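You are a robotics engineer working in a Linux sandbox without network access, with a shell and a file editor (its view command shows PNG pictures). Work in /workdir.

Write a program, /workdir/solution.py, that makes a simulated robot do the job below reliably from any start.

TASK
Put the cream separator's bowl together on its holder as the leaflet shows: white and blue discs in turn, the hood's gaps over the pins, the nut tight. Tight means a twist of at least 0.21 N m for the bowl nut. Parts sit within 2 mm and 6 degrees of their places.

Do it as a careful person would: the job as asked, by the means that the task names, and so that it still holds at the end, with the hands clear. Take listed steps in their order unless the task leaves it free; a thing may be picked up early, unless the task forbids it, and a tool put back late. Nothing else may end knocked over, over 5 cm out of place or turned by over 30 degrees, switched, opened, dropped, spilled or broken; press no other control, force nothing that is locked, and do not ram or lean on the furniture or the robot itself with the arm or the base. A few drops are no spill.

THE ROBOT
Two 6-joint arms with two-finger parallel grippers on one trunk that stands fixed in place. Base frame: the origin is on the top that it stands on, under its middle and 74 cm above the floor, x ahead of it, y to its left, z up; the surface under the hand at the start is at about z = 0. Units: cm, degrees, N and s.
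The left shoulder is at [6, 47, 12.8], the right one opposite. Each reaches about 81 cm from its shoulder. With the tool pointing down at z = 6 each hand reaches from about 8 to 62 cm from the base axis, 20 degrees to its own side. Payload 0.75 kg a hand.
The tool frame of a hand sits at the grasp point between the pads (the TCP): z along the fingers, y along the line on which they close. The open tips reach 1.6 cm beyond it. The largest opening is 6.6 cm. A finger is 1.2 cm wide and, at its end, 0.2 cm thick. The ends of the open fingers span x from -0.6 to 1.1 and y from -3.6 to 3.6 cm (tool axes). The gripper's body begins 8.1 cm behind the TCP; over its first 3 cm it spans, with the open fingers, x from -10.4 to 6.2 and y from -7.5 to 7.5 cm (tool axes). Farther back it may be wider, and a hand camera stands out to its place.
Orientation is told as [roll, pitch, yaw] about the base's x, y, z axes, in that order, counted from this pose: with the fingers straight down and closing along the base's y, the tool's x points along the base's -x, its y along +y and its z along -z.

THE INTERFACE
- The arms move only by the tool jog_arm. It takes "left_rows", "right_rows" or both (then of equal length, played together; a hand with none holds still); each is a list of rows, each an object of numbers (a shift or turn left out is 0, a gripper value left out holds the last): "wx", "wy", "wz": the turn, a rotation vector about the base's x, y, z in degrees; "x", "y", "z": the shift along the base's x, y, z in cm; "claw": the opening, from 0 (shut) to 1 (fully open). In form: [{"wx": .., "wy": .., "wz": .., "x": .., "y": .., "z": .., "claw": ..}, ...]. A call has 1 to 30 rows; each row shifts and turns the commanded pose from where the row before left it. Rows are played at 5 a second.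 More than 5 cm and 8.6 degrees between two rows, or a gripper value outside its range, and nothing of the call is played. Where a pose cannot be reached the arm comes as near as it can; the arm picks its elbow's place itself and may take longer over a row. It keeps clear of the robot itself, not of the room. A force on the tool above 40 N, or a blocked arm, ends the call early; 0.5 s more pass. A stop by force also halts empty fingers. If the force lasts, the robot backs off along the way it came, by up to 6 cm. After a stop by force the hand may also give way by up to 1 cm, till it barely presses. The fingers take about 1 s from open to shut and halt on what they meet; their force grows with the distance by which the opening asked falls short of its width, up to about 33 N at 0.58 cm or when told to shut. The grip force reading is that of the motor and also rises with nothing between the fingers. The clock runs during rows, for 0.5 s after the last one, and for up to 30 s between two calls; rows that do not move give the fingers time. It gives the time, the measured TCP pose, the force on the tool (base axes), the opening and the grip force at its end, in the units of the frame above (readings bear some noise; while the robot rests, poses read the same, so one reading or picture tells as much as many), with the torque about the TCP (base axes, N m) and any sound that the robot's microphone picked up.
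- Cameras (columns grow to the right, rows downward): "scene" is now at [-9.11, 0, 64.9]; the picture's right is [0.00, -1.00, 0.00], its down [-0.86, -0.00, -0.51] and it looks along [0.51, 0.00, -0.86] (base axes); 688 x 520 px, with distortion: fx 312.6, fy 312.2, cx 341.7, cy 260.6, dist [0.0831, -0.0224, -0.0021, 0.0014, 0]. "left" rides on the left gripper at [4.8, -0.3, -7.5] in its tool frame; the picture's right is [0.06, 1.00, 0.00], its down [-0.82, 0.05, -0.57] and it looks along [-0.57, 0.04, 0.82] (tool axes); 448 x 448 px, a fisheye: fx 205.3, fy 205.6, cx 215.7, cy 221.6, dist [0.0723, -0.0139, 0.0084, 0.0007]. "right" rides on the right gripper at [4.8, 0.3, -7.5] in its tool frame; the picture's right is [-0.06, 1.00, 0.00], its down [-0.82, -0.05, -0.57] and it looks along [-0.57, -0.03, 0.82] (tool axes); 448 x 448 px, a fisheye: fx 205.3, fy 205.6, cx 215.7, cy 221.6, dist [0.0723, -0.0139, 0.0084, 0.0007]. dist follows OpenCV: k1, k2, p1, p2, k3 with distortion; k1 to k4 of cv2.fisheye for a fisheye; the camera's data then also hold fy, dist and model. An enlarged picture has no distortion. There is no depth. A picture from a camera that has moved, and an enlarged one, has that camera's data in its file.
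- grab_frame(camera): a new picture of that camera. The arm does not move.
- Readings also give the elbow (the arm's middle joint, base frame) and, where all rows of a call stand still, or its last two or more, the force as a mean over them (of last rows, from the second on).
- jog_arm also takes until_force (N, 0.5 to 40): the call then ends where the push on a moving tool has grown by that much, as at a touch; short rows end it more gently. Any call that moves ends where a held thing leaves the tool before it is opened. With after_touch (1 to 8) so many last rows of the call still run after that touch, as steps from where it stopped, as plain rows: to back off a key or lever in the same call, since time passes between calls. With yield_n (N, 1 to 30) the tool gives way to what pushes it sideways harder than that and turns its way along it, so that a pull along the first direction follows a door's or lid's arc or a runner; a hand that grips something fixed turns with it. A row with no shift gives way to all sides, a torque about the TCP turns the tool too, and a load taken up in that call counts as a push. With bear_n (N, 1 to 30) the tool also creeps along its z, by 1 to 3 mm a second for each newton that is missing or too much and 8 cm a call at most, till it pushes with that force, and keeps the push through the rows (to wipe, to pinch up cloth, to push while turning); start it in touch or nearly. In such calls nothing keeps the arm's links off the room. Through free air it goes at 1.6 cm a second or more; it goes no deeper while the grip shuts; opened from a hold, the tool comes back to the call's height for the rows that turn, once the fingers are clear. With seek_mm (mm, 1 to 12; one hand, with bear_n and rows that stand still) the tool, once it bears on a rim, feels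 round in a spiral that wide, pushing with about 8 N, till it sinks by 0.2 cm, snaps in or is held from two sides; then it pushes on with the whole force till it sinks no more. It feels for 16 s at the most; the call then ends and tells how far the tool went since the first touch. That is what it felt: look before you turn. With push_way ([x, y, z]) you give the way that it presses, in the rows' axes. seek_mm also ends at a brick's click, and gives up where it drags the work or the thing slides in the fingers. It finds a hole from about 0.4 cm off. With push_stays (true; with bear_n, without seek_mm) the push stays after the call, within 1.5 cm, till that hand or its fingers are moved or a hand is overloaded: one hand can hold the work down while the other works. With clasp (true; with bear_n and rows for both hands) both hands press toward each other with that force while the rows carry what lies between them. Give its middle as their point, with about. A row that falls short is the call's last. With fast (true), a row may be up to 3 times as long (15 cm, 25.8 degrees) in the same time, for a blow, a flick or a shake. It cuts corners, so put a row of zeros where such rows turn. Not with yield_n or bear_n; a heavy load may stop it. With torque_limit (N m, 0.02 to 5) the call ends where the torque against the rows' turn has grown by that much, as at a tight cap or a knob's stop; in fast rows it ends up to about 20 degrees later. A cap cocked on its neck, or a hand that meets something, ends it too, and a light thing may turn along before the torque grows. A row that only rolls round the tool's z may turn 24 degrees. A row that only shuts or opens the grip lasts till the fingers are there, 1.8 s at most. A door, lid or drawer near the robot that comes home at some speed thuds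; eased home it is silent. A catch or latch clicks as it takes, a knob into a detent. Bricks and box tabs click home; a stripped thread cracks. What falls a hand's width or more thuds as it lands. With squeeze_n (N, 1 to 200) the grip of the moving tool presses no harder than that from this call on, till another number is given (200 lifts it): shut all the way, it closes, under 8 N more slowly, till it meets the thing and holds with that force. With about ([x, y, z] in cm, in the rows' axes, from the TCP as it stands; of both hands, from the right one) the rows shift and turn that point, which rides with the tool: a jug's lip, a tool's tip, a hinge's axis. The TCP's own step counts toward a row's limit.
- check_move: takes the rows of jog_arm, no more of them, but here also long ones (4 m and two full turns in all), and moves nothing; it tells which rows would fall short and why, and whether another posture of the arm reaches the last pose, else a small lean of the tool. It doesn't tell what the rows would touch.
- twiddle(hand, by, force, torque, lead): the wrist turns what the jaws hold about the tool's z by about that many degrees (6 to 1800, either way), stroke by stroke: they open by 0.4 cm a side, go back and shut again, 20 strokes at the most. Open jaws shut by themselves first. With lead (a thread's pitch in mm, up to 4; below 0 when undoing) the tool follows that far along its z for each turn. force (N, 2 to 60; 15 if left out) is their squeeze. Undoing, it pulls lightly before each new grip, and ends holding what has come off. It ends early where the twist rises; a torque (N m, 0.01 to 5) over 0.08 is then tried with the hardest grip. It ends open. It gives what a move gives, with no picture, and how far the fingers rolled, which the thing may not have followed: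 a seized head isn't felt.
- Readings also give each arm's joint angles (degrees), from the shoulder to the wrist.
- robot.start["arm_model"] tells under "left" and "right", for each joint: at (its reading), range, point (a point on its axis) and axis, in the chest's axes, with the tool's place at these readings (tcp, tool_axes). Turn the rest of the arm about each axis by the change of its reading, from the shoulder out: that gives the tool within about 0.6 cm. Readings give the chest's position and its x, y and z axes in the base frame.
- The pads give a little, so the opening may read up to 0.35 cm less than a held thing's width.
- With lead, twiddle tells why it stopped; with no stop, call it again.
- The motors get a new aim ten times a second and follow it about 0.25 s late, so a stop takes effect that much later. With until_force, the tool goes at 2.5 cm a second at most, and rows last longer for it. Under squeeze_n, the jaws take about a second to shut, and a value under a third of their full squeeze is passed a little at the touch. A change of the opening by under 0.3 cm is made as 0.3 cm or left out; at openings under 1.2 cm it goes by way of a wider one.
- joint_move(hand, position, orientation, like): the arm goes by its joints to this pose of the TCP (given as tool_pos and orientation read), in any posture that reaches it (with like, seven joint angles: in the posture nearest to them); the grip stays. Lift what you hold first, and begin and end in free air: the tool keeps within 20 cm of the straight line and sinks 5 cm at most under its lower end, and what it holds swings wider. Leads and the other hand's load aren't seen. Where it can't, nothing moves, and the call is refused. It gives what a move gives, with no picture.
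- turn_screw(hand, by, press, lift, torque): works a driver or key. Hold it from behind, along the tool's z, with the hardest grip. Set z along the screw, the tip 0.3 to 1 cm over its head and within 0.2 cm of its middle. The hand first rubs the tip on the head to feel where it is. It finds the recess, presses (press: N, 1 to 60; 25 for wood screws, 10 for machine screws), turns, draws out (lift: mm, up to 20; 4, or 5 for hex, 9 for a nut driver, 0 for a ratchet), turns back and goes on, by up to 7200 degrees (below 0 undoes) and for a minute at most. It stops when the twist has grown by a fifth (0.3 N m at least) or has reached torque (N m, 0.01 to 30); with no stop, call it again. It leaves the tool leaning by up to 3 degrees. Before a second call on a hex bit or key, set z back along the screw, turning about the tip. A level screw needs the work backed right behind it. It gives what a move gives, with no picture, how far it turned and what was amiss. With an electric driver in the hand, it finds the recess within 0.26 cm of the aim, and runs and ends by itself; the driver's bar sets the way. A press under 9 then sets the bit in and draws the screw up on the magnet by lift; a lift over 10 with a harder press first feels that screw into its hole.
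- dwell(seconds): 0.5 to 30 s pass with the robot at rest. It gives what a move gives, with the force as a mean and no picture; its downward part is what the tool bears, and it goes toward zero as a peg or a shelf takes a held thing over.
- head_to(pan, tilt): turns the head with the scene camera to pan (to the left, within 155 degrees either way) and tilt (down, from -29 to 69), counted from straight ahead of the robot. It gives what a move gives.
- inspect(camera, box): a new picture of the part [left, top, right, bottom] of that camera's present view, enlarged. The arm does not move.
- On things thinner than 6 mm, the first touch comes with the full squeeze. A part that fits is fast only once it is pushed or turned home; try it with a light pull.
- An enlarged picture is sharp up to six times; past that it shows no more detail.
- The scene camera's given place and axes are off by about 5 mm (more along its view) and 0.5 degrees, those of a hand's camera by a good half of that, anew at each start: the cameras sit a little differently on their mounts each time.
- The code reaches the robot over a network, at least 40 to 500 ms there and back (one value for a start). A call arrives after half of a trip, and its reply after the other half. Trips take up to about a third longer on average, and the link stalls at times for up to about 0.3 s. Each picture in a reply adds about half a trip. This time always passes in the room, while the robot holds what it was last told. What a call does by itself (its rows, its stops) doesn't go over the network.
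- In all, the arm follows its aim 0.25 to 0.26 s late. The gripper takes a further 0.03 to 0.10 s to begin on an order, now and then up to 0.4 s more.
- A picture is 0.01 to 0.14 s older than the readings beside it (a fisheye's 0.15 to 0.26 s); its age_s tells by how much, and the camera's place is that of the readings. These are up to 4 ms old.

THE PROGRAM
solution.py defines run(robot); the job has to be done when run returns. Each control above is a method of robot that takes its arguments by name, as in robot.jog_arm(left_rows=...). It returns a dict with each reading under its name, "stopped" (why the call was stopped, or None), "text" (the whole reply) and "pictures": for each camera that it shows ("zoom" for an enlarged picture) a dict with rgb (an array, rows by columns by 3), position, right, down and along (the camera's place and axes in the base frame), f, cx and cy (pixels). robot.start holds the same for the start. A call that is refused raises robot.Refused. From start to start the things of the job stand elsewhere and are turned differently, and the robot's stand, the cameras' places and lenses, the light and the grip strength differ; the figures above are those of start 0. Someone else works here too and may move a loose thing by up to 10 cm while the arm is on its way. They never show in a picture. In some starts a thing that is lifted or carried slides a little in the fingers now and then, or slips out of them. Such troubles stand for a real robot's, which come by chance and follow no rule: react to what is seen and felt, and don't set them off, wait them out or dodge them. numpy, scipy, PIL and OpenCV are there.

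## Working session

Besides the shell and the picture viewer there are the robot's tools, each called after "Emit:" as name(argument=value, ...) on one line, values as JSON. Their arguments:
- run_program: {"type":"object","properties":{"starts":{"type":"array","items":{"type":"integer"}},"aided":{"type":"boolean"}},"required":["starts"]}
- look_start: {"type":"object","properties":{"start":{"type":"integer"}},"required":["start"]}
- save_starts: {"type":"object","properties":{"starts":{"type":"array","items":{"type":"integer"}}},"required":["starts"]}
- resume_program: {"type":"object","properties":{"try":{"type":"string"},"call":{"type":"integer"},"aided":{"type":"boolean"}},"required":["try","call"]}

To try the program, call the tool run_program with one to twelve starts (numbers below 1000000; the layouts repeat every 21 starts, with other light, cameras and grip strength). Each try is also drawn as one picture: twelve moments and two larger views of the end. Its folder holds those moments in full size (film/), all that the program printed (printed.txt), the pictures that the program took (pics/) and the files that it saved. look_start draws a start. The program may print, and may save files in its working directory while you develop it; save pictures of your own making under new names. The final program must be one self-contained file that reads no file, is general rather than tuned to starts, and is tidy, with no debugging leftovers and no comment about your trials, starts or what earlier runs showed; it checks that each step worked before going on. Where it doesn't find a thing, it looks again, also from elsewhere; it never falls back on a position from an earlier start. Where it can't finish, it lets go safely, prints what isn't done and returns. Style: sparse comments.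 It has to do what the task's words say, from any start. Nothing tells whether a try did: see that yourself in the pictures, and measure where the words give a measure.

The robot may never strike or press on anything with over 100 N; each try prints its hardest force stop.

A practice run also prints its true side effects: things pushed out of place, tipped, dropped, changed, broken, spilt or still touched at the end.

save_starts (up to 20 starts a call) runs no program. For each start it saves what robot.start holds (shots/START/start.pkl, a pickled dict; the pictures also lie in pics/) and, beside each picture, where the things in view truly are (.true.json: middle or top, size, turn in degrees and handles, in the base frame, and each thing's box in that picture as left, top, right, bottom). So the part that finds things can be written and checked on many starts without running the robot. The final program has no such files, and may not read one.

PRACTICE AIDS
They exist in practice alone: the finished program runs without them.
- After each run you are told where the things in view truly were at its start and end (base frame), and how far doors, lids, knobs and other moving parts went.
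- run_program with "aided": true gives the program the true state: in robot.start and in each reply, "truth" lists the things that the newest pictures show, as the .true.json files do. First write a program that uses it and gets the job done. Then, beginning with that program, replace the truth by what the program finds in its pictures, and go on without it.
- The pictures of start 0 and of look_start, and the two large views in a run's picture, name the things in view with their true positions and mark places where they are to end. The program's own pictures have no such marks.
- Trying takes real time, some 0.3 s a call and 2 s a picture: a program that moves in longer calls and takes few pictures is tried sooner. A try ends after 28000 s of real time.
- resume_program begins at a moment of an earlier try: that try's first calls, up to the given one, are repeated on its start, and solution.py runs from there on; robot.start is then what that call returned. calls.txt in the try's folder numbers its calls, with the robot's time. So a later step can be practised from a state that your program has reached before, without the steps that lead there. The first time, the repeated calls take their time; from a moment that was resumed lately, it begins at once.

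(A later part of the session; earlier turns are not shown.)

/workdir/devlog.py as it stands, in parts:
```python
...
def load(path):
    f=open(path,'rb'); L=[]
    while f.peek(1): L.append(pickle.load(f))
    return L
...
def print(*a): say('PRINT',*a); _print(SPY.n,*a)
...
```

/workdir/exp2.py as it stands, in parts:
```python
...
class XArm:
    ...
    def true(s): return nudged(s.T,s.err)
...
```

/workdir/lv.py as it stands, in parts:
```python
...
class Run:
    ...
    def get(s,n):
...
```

```bash
cd /workdir && sed -n 1,300p src/f_job.py
```

```text
# --------------------------------------------------------------------- job

class Grip:
    """How a part is held and set down.

    The pads meet it at a height on its axis, depth behind the tips, and show its width.
    Its foot is lined up at each of the stops, and let go at end over its seat if it lags by less than slack.
    Each of the tries is a turn about its grip, in the holder's axes, with which it is offered to the seat.
    """

    def __init__(self, height, depth, lean, opening, force, width, stops, end, shut=0.0, slack=0.45, tries=((0, 0, 0),)):
        self.height, self.depth, self.lean, self.opening, self.shut = height, depth, lean, opening, shut
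        self.force, self.width, self.stops, self.end, self.slack = force, width, stops, end, slack
        self.tries = [(0, 0, 0), *tries]

    def pose(self, T, yaw, lean):
        R = swing(UP, T[:3, 2]) @ heading(yaw, lean)
        return frame(R, apply(T, UP * self.height) - R @ (np.clip(lean / 60, 0, 0.24), 0, TIP - self.depth))


OFF_A_PEG = Grip(0.12, 0.5, 20, 6.6, 12, 5.9, [12.4], 0.6)
OFF_THE_BENCH = Grip(0.12, 0.16, 0, 6.6, 12, 5.9, [12.4], 0.5)
FEELING = [(0, 0, 0), (0, 1.5, 0), (0, -1.5, 0), (1.5, 0, 0), (-1.5, 0, 0), (0, 0, 6), (0, 0, -6)]
GRIPS = {"base": Grip(5, 0.1, 15, 3.5, 200, 1.3, [3.2], -0.4, tries=FEELING),
         "ring": Grip(0.2, 0.18, 0, 4.4, 8, 5.4, [12.8, 4.9], 0.4, shut=6.0),
         "cone": Grip(3.6, 0.1, 20, 4.5, 15, 2.0, [12.4], 0.0),
         "white disc": OFF_A_PEG, "blue disc": OFF_A_PEG,
         "top disc": Grip(2.5, 0.1, 20, 5, 15, 2.77, [12.4], 0.3),
         "hood": Grip(6.15, 0.1, 20, 5.5, 200, 3.62, [12.4, 5.5], -0.5, slack=0.27, tries=FEELING),
         "nut": Grip(0.45, 0.1, 0, 4.8, 20, 2.97, [12.5], -0.5)}
# The height of each part's foot in the bowl; the nut's before it is turned.
SEATS = [1.4, 3.2, 3.5] + [3.6 + 0.34 * k for k in range(9)] + [6.7, 3.6, 11.65]
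NUT_HOME = 10.8
KEYED = ("base", "hood")


class Job:
    def __init__(self, robot):
        self.arms = [Arm(robot, side) for side in ("left", "right")]
        self.room = Room(robot, self.arms)
        self.arm, self.taken, self.released = self.arms[0], None, None

    # Getting about.

    @staticmethod
    def home(arm, bearing=None):
        bearing = rad(20) * np.sign(arm.shoulder[1]) if bearing is None else bearing
        return frame(heading(bearing), (*(arm.shoulder[:2] + 24 * np.array([np.cos(bearing), np.sin(bearing)])), 24))

    def nearest(self, p):
        """The arm that reaches a place from straight above with most ease."""
        return min(self.arms, key=lambda arm: arm.stretch(frame(DOWN, p)))

    def withdraw(self, arm):
        """Parks an arm before anything is known of the room: straight back first, then aside."""
        self.arm, back = arm, self.home(arm, arm.bearing(arm.T[:3, 3]))
        arm.follow(arm.arc(arm.T, back) + arm.arc(back, self.home(arm)))

    def park(self, arm):
        if arm.distance(self.home(arm)) > 5:
            arm.offset = arm.usual_offset
            arm.follow(self.room.route(arm, self.home(arm), anyhow=True))

    def travel(self, arm, T, opening=None):
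        if arm is not self.arm:
            self.park(self.arm)
        self.arm, arm.offset, arm.wide = arm, arm.usual_offset, opening or arm.wide
        arm.follow(self.room.route(arm, T), opening=opening)
        if arm.distance(T) > 4:
            raise Trouble(f"the {arm.side} arm fell short of its aim")

    def rise(self, arm):
        """Lifts the hand and its load straight up till they are clear of what they stood in."""
        balls, T = arm.balls(), arm.T
        low = (apply(T, balls[:, :3])[:, 2] - balls[:, 3]).min()
        clear = SPINDLE_TOP + 0.8 if self.room.holder and self.room.off_axis(T[:3, 3]) < 8 else min(low + 4, 8)
        if clear > low + 0.3:
            arm.move(raised(T, clear - low))

    # Looking.

    def survey(self):
        room = self.room
        for pan in (0, 25, -25):
            if not (room.holder and room.machine and room.leaflet and len(room.boards) == 2):
                room.survey(pan)
        if room.holder is None:
            raise Trouble("the holder is not to be seen")

    def calibrate(self, arm):
        """Learns how far the arm's readings are off, from a look at the holder and the boards."""
        room = self.room
        for lean, height in ((20, 14), (12, 17), (28, 16)):
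            self.travel(arm, frame(heading(arm.bearing(room.holder.p), lean), room.holder.p + UP * height))
            view, cover = arm.picture(), [arm.cover()]
            marks = [Body(HOLDER, room.holder.T, spread(0, 1, 0, 0))] + [b.copy() for b in room.boards]
            turns = grid(*[span(rad(8), rad(0.6))] * 2, span(rad(6), rad(2)), [0], [0], [0])
            shift_camera(view, marks, marks + cover, turns, 1.5)
            fit(view, marks, spread(3, 3, 2, 2), cover, (8, 6, 5, 4))
            shift_camera(view, marks, marks + cover, shifts(1, 0.1, 0.4))
            fit(view, marks, spread(1.5, 1.5, 1, 1), cover)
            if all(b.support > 0.6 for b in marks if b.seen > 30) and marks[0].seen > 30:
                arm.seen_at(view.T @ view.hand)
                arm.usual_offset = arm.offset
                room.holder.T, room.boards = marks[0].T, marks[1:]
                return
            if marks[0].support > 0.7:
                room.boards = [b for b, mark in zip(room.boards, marks[1:]) if mark.support > 0.4 or mark.seen <= 30]
        raise Trouble(f"the {arm.side} hand's camera does not make out the holder")

    @staticmethod
    def follow_part(view, part, others, reach):
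        """Fits a part that lies within reach of where it is thought to be; gives its likeness."""
        if reach > 1:
            shift_body(view, part, others, shifts(reach, reach / 16, 1.2), 2.0)
        shift_body(view, part, others, shifts(min(reach, 0.8), 0.06, 0.4, 0.2))
        fit(view, [part], None, others)
        return likeness(view, part, others)

    @staticmethod
    def look_closer(arm, view, part, others, turn):
        """Fits a part in an enlarged picture, trying turns of up to so many degrees either way."""
        view = arm.enlarged(view, apply(view.place(part), part.kind.bulk))
        fit(view, [part], None, others, (6, 4))
        turn_body(view, part, others, span(min(rad(turn), part.kind.period / 2), rad(1)))
        fit(view, [part], None, others, (4, 3, 2, 2))

    def sight(self, arm, part, reach):
        """Looks at a loose part from the hand, and around for it if it does not show well there."""
        room, view, before = self.room, arm.picture(), part.p.copy()
        others = [arm.cover()] + [b for b in room.parts + room.stack if b is not part and norm((b.p - part.p)[:2]) < 12]
        part.sigma = spread(2, 3, 0.6, 0.5)
        score = self.follow_part(view, part, others, reach)
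        if score < 0.55:
            for body in room.search([view], part.kind, 1, others[:1], part):
                if body.support > max(score, 0.45):
                    part.T, score = body.T, body.support
        if score < 0.4:
            room.forget(part, before)
            raise Trouble(f"the {part.kind.name} is not where it was seen")
        part.sure = True
        if reach > 1 and part.kind.period:
            self.look_closer(arm, view, part, others, 90)

    def check_hold(self, arm, view, others, turn=0):
        """Finds how the held part sits in the fingers now."""
        held = arm.held
        if abs(arm.opening - held.grip.width) > 0.5:
            raise Trouble(f"the {held.kind.name} has left the fingers")
        others, slid = [arm.cover(), *others], held.copy()
        score = self.follow_part(view, held, others, 0.4)
        if score < 0.55:
            tool, T = view.T @ view.hand, view.place(slid)
            moves = grid(span(rad(20), rad(2)), span(1, 0.1), span(1, 0.1))
            turns, lever = moves[:, :1] * tool[:3, 1], T[:3, 3] - apply(tool, UP * TIP)
            steps = np.c_[turns, Rotation.from_rotvec(turns).apply(lever) - lever + moves[:, 1:] @ tool[:3, ::2].T]
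            shift_body(view, slid, others, steps)
            better = self.follow_part(view, slid, others, 0.2)
            if better > score:
                held.T, score = slid.T, better
        if score < 0.3:
            raise Trouble(f"the {held.kind.name} does not show in the fingers")
        if turn and held.kind.period:
            self.look_closer(arm, view, held, others, turn)

    def watch(self, arm, part=None, turn=0):
        """Looks at the bowl and corrects the arm's pose and the held part's by it; gives the view and what is in it."""
        arm.offset = arm.usual_offset
        view, marks = arm.picture(), [b.copy() for b in (self.room.holder, *self.room.stack)]
        cover = [b for b in (arm.cover(), arm.held, part) if b]
        for reach in (0, 0.8, 2) if arm.held else (0.8, 2):
            view.T = arm.T @ arm.mount
            if reach:
                shift_camera(view, marks, marks + cover, shifts(reach, reach / 16, 0.4 * reach, 0.2 * reach), reach)
            fit(view, marks, spread(0.1, 0.1, 0.05, 0.05) * (2 if reach else 1), cover, (3, 2, 2, 1.5))
            if sum(b.seen * (b.support - 0.4) for b in marks) > 0:
                break
        else:
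            raise Trouble("the bowl does not look as it should")
        arm.seen_at(view.T @ view.hand)
        if arm.held:
            self.check_hold(arm, view, marks, turn)
        return view, marks + cover

    def locate(self, kind):
        """A loose part of this kind; looks again, and from elsewhere, till one is surely seen."""
        room = self.room
        sweep = [(arm, bearing, radius) for radius in (26, 44) for bearing in (-25, 20, 65) for arm in self.arms]
        for place in (0, 25, -25, *sweep, None):
            parts = [b for b in room.parts if b.kind is kind and (b.sure or place is None)]
            if parts:
                return min(parts, key=lambda b: norm(b.p - self.arm.shoulder) + 2 * room.off_axis(b.p) + 50 * len(b.tried)
                           + 99 * ((b.p - room.holder.p)[1] * self.arm.shoulder[1] < 0) - 300 * (room.off_axis(b.p) < 8))
            if isinstance(place, int):
                self.park(self.arm)
                room.survey(place)
            elif place:
                arm, bearing = place[0], rad(place[1]) * -np.sign(place[0].shoulder[1])
                p = arm.shoulder[:2] + place[2] * np.array([np.cos(bearing), np.sin(bearing)])
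                T = frame(heading(bearing, -10), (*p, 19))
                if abs(p[1]) < 62 and clearance(room.blocks(), [T], arm.balls()).min() > 3 and self.within_reach(arm, [T]):
                    self.travel(arm, T, FULL_OPENING)
                    room.find_parts([arm.picture()], kind, [arm.cover()])
        raise Trouble(f"no {kind.name} is to be seen")

    # Taking a part.

    def goal(self, kind, in_hand, z, yaw):
        """The tool's pose that has a part upright over the holder, with the hand turned about to yaw."""
        seat = upright((*self.room.holder.p[:2], z), yaw_of((self.room.stack or [self.room.holder])[0].T))
        turn = wrap(yaw - yaw_of((seat @ inv(in_hand))[:3, :3] @ DOWN))
        return seat @ upright((0, 0, 0), np.pi * round(turn / np.pi) if kind.name in KEYED else turn) @ inv(in_hand)

    def grip_for(self, part):
        flat = part.kind in self.room.fallen and all(norm((p - part.p)[:2]) > 1.8 for p in self.room.pegs())
        return OFF_THE_BENCH if part.kind.shape is DISC and flat else GRIPS[part.kind.name]

    def over(self, part, G, less=0.0):
        """The pose on the part's axis from which the open fingers come down to G."""
        grip, floor = self.grip_for(part), SPINDLE_TOP + 1 if self.room.off_axis(part.p) < 6 else 5.6
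        height = max(part.kind.height + 1.5, 3.5, floor - part.p[2]) - grip.height + grip.depth
        return frame(G[:3, :3], G[:3, 3] + part.T[:3, 2] * (height - less))

    def choose_grip(self, part, habit):
        """The arm, yaw and lean that take a part with room to spare and can set it down, too."""
        room, grip, kind = self.room, self.grip_for(part), part.kind
        yaws = yaw_of(part.T) + rad(np.arange(30, 390, 60)) if kind.shape is NUT else rad(np.arange(0, 360, 10))
        leans = [lean for lean in range(grip.lean - 30, 21 if kind.shape is RING else 41, 10) if lean >= -15]
        choices, poses, costs = [], [], []

        def alike(a, b):
            return a[0] is b[0] and abs(wrap(a[1] - b[1])) < rad(25) and abs(a[2] - b[2]) <= 10
        for arm, yaw, lean in itertools.product(self.arms, yaws, leans):
            G = grip.pose(part.T, yaw, lean)
            way = self.over(part, G), self.over(part, G, 1.5), G
            cost = max(arm.strain(way[0]), arm.strain(G)) + ((lean - grip.lean) / 8) ** 2 + 0.3 * (arm is not self.arm)
            if cost < 500:
                cost += arm.strain(self.goal(kind, inv(G) @ part.T, grip.stops[0] + 1, arm.bearing(room.holder.p)))
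                cost += 2 * sum(alike((arm, yaw, lean), choice) for choice in part.tried)
                choices.append((arm, yaw, lean))
                poses.append(way)
                costs.append(cost + habit * min(arm.distance(way[0]), 6))
        if choices:
            balls = hand_balls(grip.opening)
            free = clearance(room.blocks(part), np.concatenate(poses), balls).reshape(len(poses), 3, -1).min(1)
            costs += 6 * np.maximum(np.minimum(balls[:, 3], 2) - free, 0).max(1) ** 2 + 500 * (free.min(1) < -1)
        for _ in range(80):
            if not choices or costs.min() > 500:
                break
            best = costs.argmin()
            if self.within_reach(choices[best][0], poses[best]):
                return choices[best]
            costs += [1.5 * alike(choice, choices[best]) for choice in choices]
            costs[best] = np.inf
        room.forget(part, part.p)
        raise Trouble(f"the {kind.name} lies out of reach")

    def within_reach(self, arm, way):
        inward = unit((arm.shoulder - way[-1][:3, 3]) * (1, 1, 0))
        try:
            return arm.reaches([*self.room.route(arm, way[0]), *way, nudged(way[-1], np.r_[0, 0, 0, 0.5 * inward])])
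        except Trouble:
            return False

    def pick(self, part):
        kind, in_bowl = part.kind, self.room.off_axis(part.p) < 5
        for look in range(6):
            arm, yaw, lean = self.choose_grip(part, 0.3 * look ** 2)
            part.tried.append((arm, yaw, lean))
            grip = self.grip_for(part)
            ready = self.over(part, grip.pose(part.T, yaw, lean))
            if look and arm.distance(ready) < 2:
                break
            self.travel(arm, ready, grip.opening)
            self.sight(arm, part, 2.5)
            part.tried.pop()
        else:
            raise Trouble(f"the hand does not come to rest over the {kind.name}")
        arm.settle(self.over(part, grip.pose(part.T, yaw, lean), 0.5), 0.12)
        arm.move(grip.pose(part.T, yaw, lean))
        self.sight(arm, part, 0.8)
        G = grip.pose(part.T, yaw, lean)
        if arm.distance(G) < 1.6:
            arm.settle(G, 0.1, 3)
        if arm.distance(G) > 0.6:
            raise Trouble(f"the fingers do not come round the {kind.name}")
        arm.claw(grip.shut, grip.force)
        if abs(arm.opening - grip.width) > 0.45:
            if in_bowl:
                self.room.parts.remove(part)
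                self.released = part
            raise Trouble(f"the fingers missed the {kind.name}")
        self.room.parts.remove(part)
        arm.held = Body(kind.shape, inv(arm.T) @ part.T, np.r_[rad([3, 5, 3]), 0.25, 0.2, 0.25], kind, True)
        arm.held.grip, self.taken = grip, self.taken if in_bowl and self.taken else part
        arm.move(self.over(part, arm.T) if in_bowl else raised(arm.T, 4))
        self.check_hold(arm, arm.picture(), [], 20)
```

```bash
cd /workdir && sed -n 300,570p src/f_job.py
```

```text
    # Putting it on.

    def aim(self, arm, z, offer):
        held, holder = arm.held, self.room.holder
        T = self.goal(held.kind, held.T, z, yaw_of(arm.T[:3, :3] @ DOWN))
        if arm.strain(T) > 500:
            raise Trouble(f"the {held.kind.name} has slid too far in the fingers")
        pivot = raised(holder.T, z + held.grip.height)
        return pivot @ frame(rot(rad(offer))) @ inv(pivot) @ T

    def align(self, arm, z, within, offer=(0, 0, 0)):
        for look in range(5):
            self.watch(arm, turn=12 if look == 0 else 0)
            T = self.aim(arm, z, offer)
            if norm(gap(T, arm.T) * (4, 4, 4, 1, 1, 0.3)) < 1.3 * within:
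                return
            arm.settle(T, within, height=0.3)
        if arm.distance(T) > 0.4:
            raise Trouble(f"the {arm.held.kind.name} does not come over the bowl's middle")

    def lower(self, arm, z, offer=(0, 0, 0)):
        """Lowers the held part toward a height; gives the height that its foot is then seen at."""
        T = self.aim(arm, z, offer)
        arm.move(T, np.clip(arm.distance(T) / 5, 0.4, 1.5), free=False)
        self.watch(arm)
        return (arm.T @ arm.held.T)[2, 3]

    def put_on(self, arm):
        room, kind, grip = self.room, arm.held.kind, arm.held.grip
        seat, last = SEATS[len(room.stack)], grip.stops[-1]
        above = self.goal(kind, arm.held.T, grip.stops[0] + 1, arm.bearing(room.holder.p))
        if arm.strain(above) > 500:
            self.put_back(arm)
            raise Trouble(f"the {kind.name} needs another grip")
        self.travel(arm, above)
        for stop in grip.stops[:-1]:
            self.align(arm, stop, 0.2 if kind.shape is RING else 0.1)
            if self.lower(arm, last) > last + 0.8:
                raise Trouble(f"the {kind.name} sticks on the way down")
        for count, offer in enumerate(grip.tries):
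            self.align(arm, last, 0.07, offer)
            if self.lower(arm, seat + grip.end, offer) < seat + max(grip.end, 0) + grip.slack + 0.04 * count:
                return self.let_go(arm)
            arm.move(self.aim(arm, last, offer), free=False)
        raise Trouble(f"the {kind.name} does not go down to its seat")

    def let_go(self, arm):
        held, arm.held = arm.held, None
        self.released = Body(held.shape, arm.T @ held.T, kind=held.kind)
        arm.relax()
        arm.claw(arm.wide)
        self.rise(arm)

    def put_back(self, arm):
        """Sets the held part down where it was taken from."""
        G = self.taken.T @ inv(arm.held.T)
        self.travel(arm, raised(G, 4))
        arm.settle(raised(G, 3), 0.1)
        arm.move(G, 0.8, free=False)
        self.let_go(arm)
        self.room.parts.append(self.taken)
        self.released = None

    @staticmethod
    def see_ring(arm, view, ring, others):
        """Finds a ring that lies round the spindle, and places it as if the base stood right in the holder's middle."""
        holder, base, cover = others
        view, base.sigma = arm.enlarged(view, apply(ring.T, ring.kind.bulk)), spread(0, 1, 0.15, 0)
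        fit(view, [holder, base], spread(0.2, 0.2, 0.12, 0.2), [cover], (10, 8, 6, 4, 3, 2))
        shift_ring(view, ring, others, shifts(2.4, 0.1))
        shift_ring(view, ring, others, shifts(0.12, 0.02))
        ring.support = likeness(view, ring, others)
        ring.T[:2, 3] += (holder.p - base.p)[:2]

    def ease_ring(self, ring):
        """Spreads the fingers inside a ring that rides on the base's step, and so pushes it off into its seat."""
        middle, grip = self.room.holder.p, GRIPS["ring"]
        arm, way = self.nearest(middle), unit((middle - ring.p) * (1, 1, 0))
        R = heading(arm.bearing(middle) + wrap(np.arctan2(way[0], -way[1]) - arm.bearing(middle), np.pi))
        G = frame(R, middle + UP * STEP_TOP - R @ (0.25, 0, TIP))
        self.travel(arm, raised(G, 10), 3)
        arm.settle(raised(G, 9.5), 0.2)
        arm.move(raised(G, 1.5))
        self.watch(arm, ring)
        arm.settle(raised(G, 1.2), 0.1, height=0.3)
        arm.claw(2.2)
        arm.move(raised(G, -0.15), 0.4, free=False)
        G[2, 3] = arm.T[2, 3] + 0.06
        arm.move(G, free=False)
        arm.claw(grip.width)
        arm.move(frame(R, G[:3, 3] + 0.25 * way), free=False)
        arm.claw(grip.opening)
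        self.rise(arm)

    def seated(self, arm, view, part, others, play):
        """Fits a part that ought to be in its seat; tells whether it is."""
        if part.shape is RING:
            self.see_ring(arm, view, part, others)
            return part.support > 0.3 and self.room.off_axis(part.p) < play
        height = part.p[2]
        fit(view, [part], None, others, (3, 2, 2, 1.5))
        shown = likeness(view, part, others) > 0.35
        if shown and part.kind.period:
            self.look_closer(arm, view, part, others, 30 if part.shape is NUT else 10)
            shown = part.support > 0.5
        part.support = likeness(view, part, others)
        return shown and part.p[2] < height + 0.5 and self.room.off_axis(part.p) < 0.4 and tilt_of(part.T) < 5

    def check_seat(self, arm, play=0.14):
        """Takes the part that left the fingers into the bowl if it is seen in its seat, or else looks where it lies."""
        room, kind, yaw = self.room, self.released.kind, yaw_of(self.released.T)
        seat = np.r_[room.holder.p[:2], SEATS[len(room.stack)]]
        if room.off_axis(self.released.p) < 5:
            part = Body(kind.shape, upright(seat, yaw), spread(1.5, 3, 0.15, 0.15), kind)
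            view, others = self.watch(arm, part)
            others.remove(part)
            if self.seated(arm, view, part, others, play):
                part.T, part.sigma = upright(seat, yaw_of(part.T)), spread(0.2, 0.5, 0.03, 0.02)
                room.stack.append(part)
                self.released = None
                return
            if kind.shape is RING and part.support > 0.2 and play < 0.235:
                self.ease_ring(part)
                return self.check_seat(self.arm, play + 0.017)
            for height in np.arange(seat[2] + 0.6, SPINDLE_TOP + 0.5, 1.2):
                body = Body(kind.shape, upright(np.r_[seat[:2], height], yaw), spread(4, 3, 0.4, 0.5), kind)
                self.follow_part(view, body, others, 0.8)
                refine(view, body, others, 10)
                body.support = likeness(view, body, others)
                part = max(part, body, key=lambda b: b.support)
            if part.support > 0.45:
                part.sure, part.tried = True, []
                room.parts.append(part)
        self.released = None
        if room.missing(kind):
            room.fallen.add(kind)
            room.find_parts([arm.picture()], kind, [arm.cover()])
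        if room.missing(kind):
            self.park(arm)
            room.survey()
        raise Trouble(f"the {kind.name} is not in its seat")

    def recover(self):
        """Gets the hand clear after a step that went wrong."""
        arm = self.arm
        arm.relax()
        if not arm.held:
            arm.claw(arm.wide)
        else:
            try:
                self.check_hold(arm, arm.picture(), [])
            except Trouble:
                return self.let_go(arm)
        self.rise(arm)

    def attempt(self, step, *arguments):
        for failures in range(12):
            try:
                if failures:
                    self.recover()
                if failures in (4, 8) and self.arm.held:
                    self.put_back(self.arm)
                return step(*arguments)
            except Trouble as trouble:
                print(f"Setback: {trouble}")
                last = trouble
        raise last

    def add(self, kind):
        if not self.released:
            if not self.arm.held:
                self.pick(self.locate(kind))
            self.put_on(self.arm)
        self.check_seat(self.arm)

    # The nut.

    def see_nut(self, arm, nut, turn):
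        nut.sigma = spread(0.5, 4, 0.2, 0.2)
        view, others = self.watch(arm, nut)
        if self.follow_part(view, nut, others, 0.4) < 0.35:
            raise Trouble("the nut does not show on the spindle")
        if turn:
            self.look_closer(arm, view, nut, others, turn)

    def take_nut(self, arm, nut, force):
        """Brings the open fingers square to the nut's flats, and shuts them."""
        grip = GRIPS["nut"]
        for look in range(4):
            self.see_nut(arm, nut, 30 if look == 0 else 0)
            yaw = yaw_of(arm.T[:3, :3] @ DOWN)
            G = grip.pose(upright(nut.p), yaw + wrap(yaw_of(nut.T) + np.pi / 2 - yaw, np.pi / 3), 0)
            if arm.distance(G) < 0.13:
                break
            if arm.T[2, 3] > G[2, 3] + 1.5:
                arm.settle(raised(G, 1.4), 0.15)
            arm.settle(G, 0.07, 3)
        arm.relax()
        arm.claw(0, force)
        if abs(arm.opening - grip.width) > 0.3:
            raise Trouble("the fingers missed the nut's flats")

    def tighten(self, nut):
        """Runs the nut down stroke by stroke, and pulls it tight with a margin over the wrist's friction."""
        grip, frictions, snug = GRIPS["nut"], [0.1], False
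        arm = self.nearest(nut.p)
        yaw = arm.bearing(nut.p) + rad(120)
        yaw += wrap(yaw_of(nut.T) + np.pi / 2 - yaw, np.pi / 3)
        self.travel(arm, self.over(nut, grip.pose(nut.T, yaw, 0)), grip.opening)
        for _ in range(16):
            self.take_nut(arm, nut, 200 if snug else 15)
            start, tight = deg(arm.twist(arm.T)), False
            if snug:
                for _ in range(20):
                    arm.roll(3, 1)
                    tight = arm.reply[arm.side + "_wrist_torque"][2] > np.median(frictions) + 0.45
                    if tight or arm.opening > grip.width + 0.2:
                        break
                snug = arm.opening > grip.width + 0.2
            else:
                snug = not arm.roll(start + 160, torque_limit=0.1)
                frictions += [] if snug else [abs(arm.reply[arm.side + "_wrist_torque"][2])]
            end = deg(arm.twist(arm.T))
            arm.relax()
            arm.claw(grip.opening)
            nut.T = upright((*self.room.holder.p[:2], max(NUT_HOME, nut.p[2] - 0.15 * (start - end) / 360)),
                            yaw_of(nut.T) - rad(start - end))
            if tight:
                break
            arm.roll(-60 * np.floor(((30 if snug else 150) - end) / 60))
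        else:
            raise Trouble("the nut does not come tight")
        self.rise(arm)
        self.see_nut(arm, nut, 10)
        if nut.p[2] > NUT_HOME + 0.3:
            raise Trouble("the nut is tight but not down on the hood")

    def assemble(self):
        for arm in self.arms[::-1]:
            self.attempt(self.withdraw, arm)
        self.attempt(self.survey)
        for arm in self.arms[::-1]:
            self.attempt(self.calibrate, arm)
        for name in ORDER:
            self.attempt(self.add, KINDS[name])
        self.attempt(self.tighten, self.room.stack.pop())

    def stand_back(self):
        """Leaves nothing in the fingers and the hands clear."""
        if self.arm.held:
            self.put_back(self.arm)
        self.park(self.arm)


def run(robot):
    job = Job(robot)
    try:
        job.assemble()
    except Trouble as trouble:
        print(f"Not done: {', '.join(ORDER[len(job.room.stack):])} ({trouble})")
    try:
        job.attempt(job.stand_back)
    except Trouble as trouble:
        print(f"The hands are not clear: {trouble}")
```

```bash
cd /workdir && cat devlog.py faults.py mk.sh ed.py; cat t38.py; ls runs | tail -30
```

```text
# ---- development only
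import pickle,time,sys,os,traceback
cv2.setNumThreads(1)
LOG=[]; TXT=[]; LASTL=[]
np.set_printoptions(precision=2,suppress=True,linewidth=170)
OUT=open('log.pkl','wb')
def log(tag,**k):
    pickle.dump(dict(tag=tag,**k),OUT)
    if tag=='fit': LOG.append(dict(tag=tag,**k))
def load(path):
    f=open(path,'rb'); L=[]
    while f.peek(1): L.append(pickle.load(f))
    return L
def say(*a): TXT.append(f'{SPY.n} {SPY.t:.0f}s '+' '.join(map(str,a)))
_print=print
def print(*a): say('PRINT',*a); _print(SPY.n,*a)
def pack(r):
    return dict(r,pictures={k:dict(p,rgb=cv2.imencode('.png',p['rgb'])[1]) for k,p in (r.get('pictures') or {}).items()})
def unpack(r):
    return dict(r,pictures={k:dict(p,rgb=cv2.imdecode(p['rgb'],1)) for k,p in r['pictures'].items()})
class Spy:
    def __init__(s,robot,replay=None):
        s.robot=robot; s.start=robot.start; s.Refused=robot.Refused; s.old=[]
        if replay:
            L=load(f'/workdir/runs/{replay[0]}/log.pkl'); s.start=unpack(L[0]['r']); s.old=[l for l in L if l['tag']=='call' and l['n']<=replay[1]]
        s.truth=s.start.get('truth'); s.n=0; s.t=0; log('start',r=pack(s.start))
    def __getattr__(s,name):
        f=getattr(s.robot,name)
        def g(**k):
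            if s.n<len(s.old):
                assert s.old[s.n]['name']==name,(s.n,name); r=unpack(s.old[s.n]['r'])
            else: r=f(**k)
            s.n+=1; s.t=r.get('t',s.t)
            if r.get('pictures'):
                s.truth=r.get('truth')
                for p in r['pictures'].values(): p['n']=s.n
            if name=='check_move' and 'short' in r['text']: say('CHECK',r['text'][:260])
            if name=='jog_arm':
                extra=[l for l in r['text'].split('\n') if not any(l.startswith(w) for w in ('t:','left_','right_','chest','head pan','left joints','right joints'))]
                if extra: say('TEXT',extra)
            log('call',name=name,k=k,r=pack(r),n=s.n); return r
        return g
_vinit=View.__init__
def vinit(s,p): _vinit(s,p); s.n=p.get('n',0)
View.__init__=vinit
def label(b): return b.kind.name if b.kind else 'holder' if b.shape is HOLDER else 'leaflet' if b.shape is LEAFLET else 'board' if len(b.shape.solids)==6 else '?'
_fit=fit
def fit(view,bodies,*a,**k):
    r=_fit(view,bodies,*a,**k)
    log('fit',n=view.n,cam=view.T.copy(),hand=view.hand,bodies=[(label(b),b.T.copy(),b.held,b.support,b.seen) for b in bodies]); return r
TN={'base':('bowl base',5.3),'cone':('distributor cone',2.85),'hood':('bowl hood',3.6),'nut':('bowl nut',.65),'ring':('sealing ring',.2),'white disc':('white disc',1),'blue disc':('blue disc',1),'top disc':('red top disc',1.7)}
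def tell(b,T):
    name,h=TN[b.kind.name]; c=apply(T,UP*h); txt=f'{b.kind.name} s{b.support:.2f} L{getattr(b,"L",0):.2f} {T[:3,3]} y{deg(yaw_of(T)):.0f} t{tilt_of(T):.1f}'
    ts=[t for t in SPY.truth or [] if t['name']==name]
    if ts:
        t=min(ts,key=lambda t:norm(c-t['centre'])); txt+=f" true {t['centre']} err {c-t['centre']} y{t['yaw']:.0f} t{t['tilt']}"
    return txt
_like=likeness
def likeness(v,b,o=()):
    b.L=_like(v,b,o); LASTL.append(b.L); return b.L
def around(cls,name,after):
    f=getattr(cls,name)
    def g(s,*a,**k):
        r=None
        try: r=f(s,*a,**k); return r
        finally:
            try: after(s,r,*a,**k)
            except Exception as e: say('logerr',name,repr(e))
    setattr(cls,name,g)
def _watch(s,r,arm,part=None,turn=0):
    f=[l for l in LOG[-40:] if l['tag']=='fit' and l['bodies'][0][0]=='holder'][-1]; seen=sum(b[4] for b in f['bodies']); g=gap(arm.T,arm.forward(arm.q+arm.usual_offset)[0])
    say(f'watch#{f["n"]} seen {seen} sup {sum(b[4]*b[3] for b in f["bodies"])/max(seen,1):.2f} jump {deg(norm(g[:3])):.1f} {g[3:]}',*(['| held',tell(arm.held,arm.T@arm.held.T)] if arm.held else []))
around(Job,'watch',_watch)
around(Job,'sight',lambda s,r,arm,part,reach: say('sight',reach,tell(part,part.T)))
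around(Job,'see_nut',lambda s,r,arm,nut,turn: say('nut',tell(nut,nut.T)))
around(Job,'within_reach',lambda s,r,arm,way: r or say('unreachable',arm.side,round(deg(arm.twist(way[-1]))),np.round(arm.wrist_angles(way[-1])),way[-1][:3,3]))
around(Job,'choose_grip',lambda s,r,part,habit: say('grip',part.kind.name,r and f'{r[0].side} twist {deg(wrap(r[1]-r[0].bearing(part.p))):.0f} lean {r[2]}'))
around(Job,'pick',lambda s,r,part: say('picked',s.arm.opening,s.arm.held and (tell(s.arm.held,s.arm.T@s.arm.held.T),s.arm.held.p)))
around(Job,'calibrate',lambda s,r,arm: say('calibrated',arm.side,arm.usual_offset,[(b[0],round(float(b[3]),2),int(b[4])) for b in [l for l in LOG if l['tag']=='fit'][-1]['bodies']],round(deg(yaw_of(s.room.holder.T)),1)))
around(Job,'lower',lambda s,r,arm,z,turn=0: say(f'lowered to {z:.2f} {turn}:',r and round(r,2),arm.reply[arm.side+'_wrist_force']))
around(Room,'survey',lambda s,r,pan=0: say('survey',pan,s.holder.p,*[f'{b.kind.name} {b.support:.2f} {b.p.round(1)}' for b in s.parts if 'disc' not in b.kind.name or not b.sure or s.fallen],len(s.parts)))
around(Arm,'claw',lambda s,r,o,f=None: say('claw',o,s.opening,s.reply[s.side+'_finger_force']))
around(Arm,'roll',lambda s,r,a,*b,**k: say(f'roll {a:.0f} twist {deg(s.twist(s.T)):.0f}',s.opening,s.reply[s.side+'_wrist_force'],s.reply[s.side+'_wrist_torque']))
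def _rs(s,r,arm,view,part,others,play):
    tr={t['name']:np.array(t['centre']) for t in SPY.truth or []}
    if part.shape is RING: say('ring seated',r,(part.p-s.room.holder.p)[:2],f'L {part.support:.2f}',*(['true',(tr['sealing ring']-tr['bowl base'])[:2],tr['sealing ring'][2]] if 'sealing ring' in tr and 'bowl base' in tr else []))
    else: say('seated',r,tell(part,part.T),'sup',[l for l in LOG if l['tag']=='fit'][-1]['bodies'][0][3])
around(Job,'seated',_rs)
around(Job,'ease_ring',lambda s,r,ring: say('eased ring',s.arm.side))
around(Job,'put_back',lambda s,r,arm: say('put back'))
_run=run
def run(robot):
    global SPY
    SPY=Spy(robot,globals().get('REPLAY')); t0=time.process_time()
    try: _run(SPY)
    except Exception: print(traceback.format_exc()[-700:])
    finally:
        OUT.close(); open('log.txt','w').write('\n'.join(TXT)+'\n'); _print(f'end: {SPY.n} calls {SPY.t:.0f}s cpu {time.process_time()-t0:.0f}')

# ---- development only: practice faults, to exercise the recovery
import random
FAULT={}
def plan():
    if not FAULT:
        r=random.Random(str(SPY.start['left_tool_pos'])+str(SPY.start['pictures']['left']['f'])); FAULT['r']=r
        a=r.uniform(0,6.28); FAULT['ring']=r.choice(RING_OFF)*np.array([np.cos(a),np.sin(a),0]) if RING_OFF else None
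        FAULT['drops']=dict(r.sample(DROPS,NDROPS)); print('faults',FAULT['ring'],FAULT['drops'])
    return FAULT
_follow=Arm.follow
def follow(s,way,free=True,opening=None):
    F=plan(); h=s.held
    if h:
        h.moves=getattr(h,'moves',0)+1
        if F['drops'].get(h.kind.name)==h.moves:
            del F['drops'][h.kind.name]
            _follow(s,way[:int(len(way)*F['r'].uniform(.3,.8))+1],False)
            s.play([s.command]*2,3.5 if h.shape is RING else min(6.6,s.opening+1.5)); s.play([s.command]*3); s.play([s.command]*2,h.grip.shut)
            raise Trouble(f'FAULT dropped {h.kind.name} at {(s.T@h.T)[:3,3]}')
    _follow(s,way,free,opening)
Arm.follow=follow
_let_go=Job.let_go
def let_go(s,arm):
    F=plan()
    if arm.held.shape is RING and F['ring'] is not None and s.room.off_axis(arm.T[:3,3])<3 and arm.T[2,3]<7:
        d=F['ring']; F['ring']=None; T=raised(arm.T,1 if norm(d)>.35 else .2); arm.move(T); arm.move(nudged(T,np.r_[0,0,0,d]))
    _let_go(s,arm)
Job.let_go=let_go
#!/bin/sh
cd /workdir
if [ "$1" = final ]; then cat src/[a-z]_*.py > solution.py; else cat src/[a-z]_*.py devlog.py > solution.py; fi
if [ -n "$2" ]; then echo "REPLAY=('$1',$2)" >> solution.py; fi
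python3 -m py_compile solution.py && wc -l solution.py
def sub(path,a,b):
    s=open(path).read(); assert s.count(a)==1,(path,a,s.count(a)); open(path,'w').write(s.replace(a,b))
G,P,V,A,R,J=['src/'+n+'.py' for n in('a_geom','b_parts','c_view','d_arm','e_room','f_job')]
from lv import *
import time
def test(run,ns,name,truthname):
    R=Run(run); views=[]; cov=[]
    for n in ns:
        if R.calls[n]['k']['camera']=='scene': v=View(unpack(R.calls[n]['r'])['pictures']['zoom']); v.truth=R.calls[n]['r'].get('truth')
        else: v,B,cov=R.get(n)
        views.append(v)
    room=Room(None,[]); room.fallen={KINDS[name]}; t0=time.time()
    tr={tuple(t['centre']):t for v in views for t in v.truth or [] if t['name']==truthname}
    on=[t for t in tr.values() if name!='ring' and abs(t['centre'][2]-3)<.15 and t['tilt']<3]
    for t in on: b=Body(DISC,upright(np.array(t['centre'])-UP),kind=KINDS[name]); b.sure=True; room.parts.append(b)
    f=room.search(views,KINDS[name],1,cov)
    print(run,ns[0],'true',[(t['centre'],t['tilt']) for t in tr.values() if t not in on],'%.0fs'%(time.time()-t0))
    print('    ',*['%.2f %s t%.0f |'%(b.support,apply(b.T,UP*b.kind.height/2).round(1),tilt_of(b.T)) for b in f])
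if __name__=='__main__':
    test('019_start38',range(115,121),'ring','sealing ring')
    test('019_start38',range(123,129),'ring','sealing ring')
    test('019_start38',[101],'ring','sealing ring')
    test('019_start38',[322],'ring','sealing ring')
    test('019_start57',range(144,150),'white disc','white disc')
    for n in(200,204,279,315): test('019_start57',[n],'white disc','white disc')
016_start38
016_start39
017_start25
017_start32
017_start37
017_start38
017_start42
017_start44
017_start45
017_start49
017_start51
017_start52
017_start56
017_start57
018_start37
018_start38
018_start43
018_start45
018_start47
018_start48
018_start49
018_start52
018_start56
018_start57
019_start37
019_start38
019_start47
019_start48
019_start52
019_start57
```

```bash
cd /workdir && cat fake.py | head -120; python3 - <<'E'
import json,glob
f=sorted(glob.glob('shots/*/pics/*scene*.true.json'))
print(len(f)); d=json.load(open(f[0]))
for t in (d if isinstance(d,list) else d.get('things',d)): print({k:v for k,v in t.items() if k!='box'})
E
```

```text
"""kinematic stand-in, to exercise the control flow"""
import sys,random,time,traceback
import lv,dev,lay
from dev import *
n=int(sys.argv[1]); noise=float(sys.argv[2]); random.seed(int(sys.argv[3]) if len(sys.argv)>3 else 0)
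L=pickle.load(open(f'runs/011_start{n}/log.pkl','rb')); R14=lv.Run('014_start0')
hand=lv.unpack(R14.calls[R14.pic(400)]['r'])['pictures']; hand=list(hand.values())[0]; zoom=lv.unpack(R14.calls[409]['r'])['pictures']['zoom']
rooms=pickle.load(open('rooms.pkl','rb'))
class Fake:
    Refused=KeyError
    def __init__(s):
        s.start=L[0]['r']; s.r=dict(s.start,stopped=None,text=''); s.K={k:Arm(s,k) for k in('left','right')}; s.cmd={k:a.command for k,a in s.K.items()}; s.n=0; s.rows=0; s.turned=0
    def jog_arm(s,left_rows=None,right_rows=None,**o):
        k='left' if left_rows else 'right'; rows=left_rows or right_rows; a=s.K[k]; s.n+=1; assert len(rows)<=30; s.rows+=len(rows); s.r=dict(s.r,stopped=None)
        for r in rows:
            st=np.array([r.get(x,0) for x in('wx','wy','wz','x','y','z')]); assert norm(st[:3])<=8.6 and norm(st[3:])<=5,st
            s.cmd[k]=nudged(s.cmd[k],np.r_[rad(st[:3]),st[3:]]); q=a.inverse(s.cmd[k],a.q); m,h=a.band(a.q); a.q=np.clip(a.q,q-m-h,q-m+h)
            if 'claw' in r:
                s.r[k+'_opening']=r['claw']*6.6
                if 'squeeze_n' in o: s.r[k+'_opening']=WIDTH[0]
            if 'torque_limit' in o: s.turned+=norm(st[:3])
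        if (a.q<RANGE[k][:,0]).any() or (a.q>RANGE[k][:,1]).any(): print('   LIMIT',k,a.q)
        if 'torque_limit' in o and s.turned>2000: s.r['stopped']='torque'
        s.r[k+'_wrist_torque']=[0,0,.1 if s.turned<2000 else .7]
        T=a.forward(a.q)[0]; s.r[k+'_tool_pos']=T[:3,3]; s.r[k+'_orientation']=Rotation.from_matrix(T[:3,:3]@DOWN).as_euler('xyz',degrees=True)
        q=np.zeros(7); q[JOINTS]=a.q; s.r[k+'_joint angles']=q
        if random.random()<noise*.05: s.r['stopped']='noise'; s.cmd[k]=T
        if s.r['stopped']: s.cmd[k]=T
        return s.r
    def check_move(s,**k): assert len(list(k.values())[0])<=30; return dict(text='would fall short' if random.random()<noise else '')
    def grab_frame(s,camera): return dict(pictures={camera:hand})
    def inspect(s,camera,box): return dict(pictures={'zoom':zoom})
    def head_to(s,**k): pass
WIDTH=[0]; RANGE={k:np.array(L[0]['r']['arm_model'][k]['range'])[JOINTS] for k in('left','right')}
def ffit(view,bodies,*a,**k):
    for b in bodies:
        b.support,b.seen=(0.9 if random.random()>noise*.3 else 0),100
        if b.kind: WIDTH[0]=GRIPS[b.kind.name].width if b.kind.name in GRIPS else 0
        if b.kind and b.kind.name=='nut' and F.turned>2000: b.T[2,3]=10.8
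dev.fit=ffit; dev.shift_ring=dev.shift_body=dev.shift_camera=dev.turn_body=lambda *a,**k:None
dev.likeness=lambda *a: .9 if random.random()>noise else .1
def ffind(views,kind,level=0,tilts=0,count=1,known=(),covers=()):
    out=[]
    for k,T,sure in rooms[n]['parts']:
        if k==kind.name and all(norm(T[:2,3]-b.p[:2])>2 for b in known) and random.random()>noise: b=Body(kind.shape,T.copy(),kind=kind); b.support=.9; out.append(b)
    if kind is HOLDER_KIND: b=Body(HOLDER,rooms[n]['holder'],kind=kind); b.support=.9; out=[b]
    return out[:count]
dev.find=ffind
Room.find_machine=lambda s,w: Body(MACHINE,rooms[n]['machine']); Room.find_leaflet=lambda s,w: Body(LEAFLET,rooms[n]['leaflet'])
Room.enlarged=lambda s,w,p:w
_cg=Job.choose_grip
def cg(s,part,habit):
    r=_cg(s,part,habit); G=s.grip_for(part).pose(part.T,*r[1:])
    if not habit and 'disc' not in part.kind.name and not noise: print('  ',part.kind.name,part.p[:2],r[0].side,'twist %.0f lean %d bend %.0f roll %.0f'%(deg(r[0].twist(G)),r[2],*r[0].wrist_angles(G)),r[0].inverse(G,r[0].inverse(r[0].arc(r[0].T,G)[len(r[0].arc(r[0].T,G))//2],r[0].q)).round())
    return r
Job.choose_grip=cg
F=Fake(); t0=time.time(); dev.run(F); print(n,'calls',F.n,'rows',F.rows,'cpu %.0f'%(time.time()-t0))
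20
{'name': 'bowl base', 'centre': [3.8, 29.4, 5.3], 'size': [8.2, 7.6, 10.6], 'yaw': 47.0, 'tilt': 0, 'foot_top_z': [0.0, 10.6]}
{'name': 'sealing ring', 'centre': [27.7, -47.7, 1.5], 'size': [7.1, 7.1, 0.4], 'yaw': -79.0, 'tilt': 0, 'foot_top_z': [1.3, 1.7]}
{'name': 'distributor cone', 'centre': [42.8, 36.9, 2.9], 'size': [5.5, 5.5, 5.7], 'yaw': -19.0, 'tilt': 0, 'foot_top_z': [0.0, 5.7]}
{'name': 'white disc', 'centre': [26.8, 7.3, 3.0], 'size': [6.0, 6.0, 2.0], 'yaw': -101.0, 'tilt': 0, 'foot_top_z': [2.0, 4.0]}
{'name': 'blue disc', 'centre': [21.0, -36.2, 3.0], 'size': [6.0, 6.0, 2.0], 'yaw': -94.0, 'tilt': 0, 'foot_top_z': [2.0, 4.0]}
{'name': 'white disc', 'centre': [35.8, 5.5, 3.0], 'size': [6.0, 6.0, 2.0], 'yaw': -101.0, 'tilt': 0, 'foot_top_z': [2.0, 4.0]}
{'name': 'blue disc', 'centre': [28.5, 16.3, 3.0], 'size': [6.0, 6.0, 2.0], 'yaw': -101.0, 'tilt': 0, 'foot_top_z': [2.0, 4.0]}
{'name': 'white disc', 'centre': [21.6, -27.0, 3.0], 'size': [6.0, 6.0, 2.0], 'yaw': -94.0, 'tilt': 0, 'foot_top_z': [2.0, 4.0]}
{'name': 'blue disc', 'centre': [31.4, -18.4, 3.0], 'size': [6.0, 6.0, 2.0], 'yaw': -94.0, 'tilt': 0, 'foot_top_z': [2.0, 4.0]}
{'name': 'white disc', 'centre': [22.3, -17.8, 3.0], 'size': [6.0, 6.0, 2.0], 'yaw': -94.0, 'tilt': 0, 'foot_top_z': [2.0, 4.0]}
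{'name': 'blue disc', 'centre': [30.2, 25.3, 3.0], 'size': [6.0, 6.0, 2.0], 'yaw': -101.0, 'tilt': 0, 'foot_top_z': [2.0, 4.0]}
{'name': 'white disc', 'centre': [37.5, 14.6, 3.0], 'size': [6.0, 6.0, 2.0], 'yaw': -101.0, 'tilt': 0, 'foot_top_z': [2.0, 4.0]}
{'name': 'red top disc', 'centre': [30.8, -27.6, 3.7], 'size': [6.0, 6.0, 3.4], 'yaw': -94.0, 'tilt': 0, 'foot_top_z': [2.0, 5.4]}
{'name': 'bowl hood', 'centre': [51.7, -38.2, 3.6], 'size': [8.0, 7.9, 7.2], 'yaw': 53.0, 'tilt': 0, 'foot_top_z': [0.0, 7.2]}
{'name': 'bowl nut', 'centre': [39.0, -49.3, 0.7], 'size': [3.0, 3.5, 1.3], 'yaw': 87.0, 'tilt': 0, 'foot_top_z': [0.0, 1.3]}
{'name': 'drying board', 'centre': [33.0, 15.4, 2.3], 'size': [27.6, 18.0, 4.5], 'yaw': -101.0, 'tilt': 0, 'foot_top_z': [0.0, 4.5]}
```

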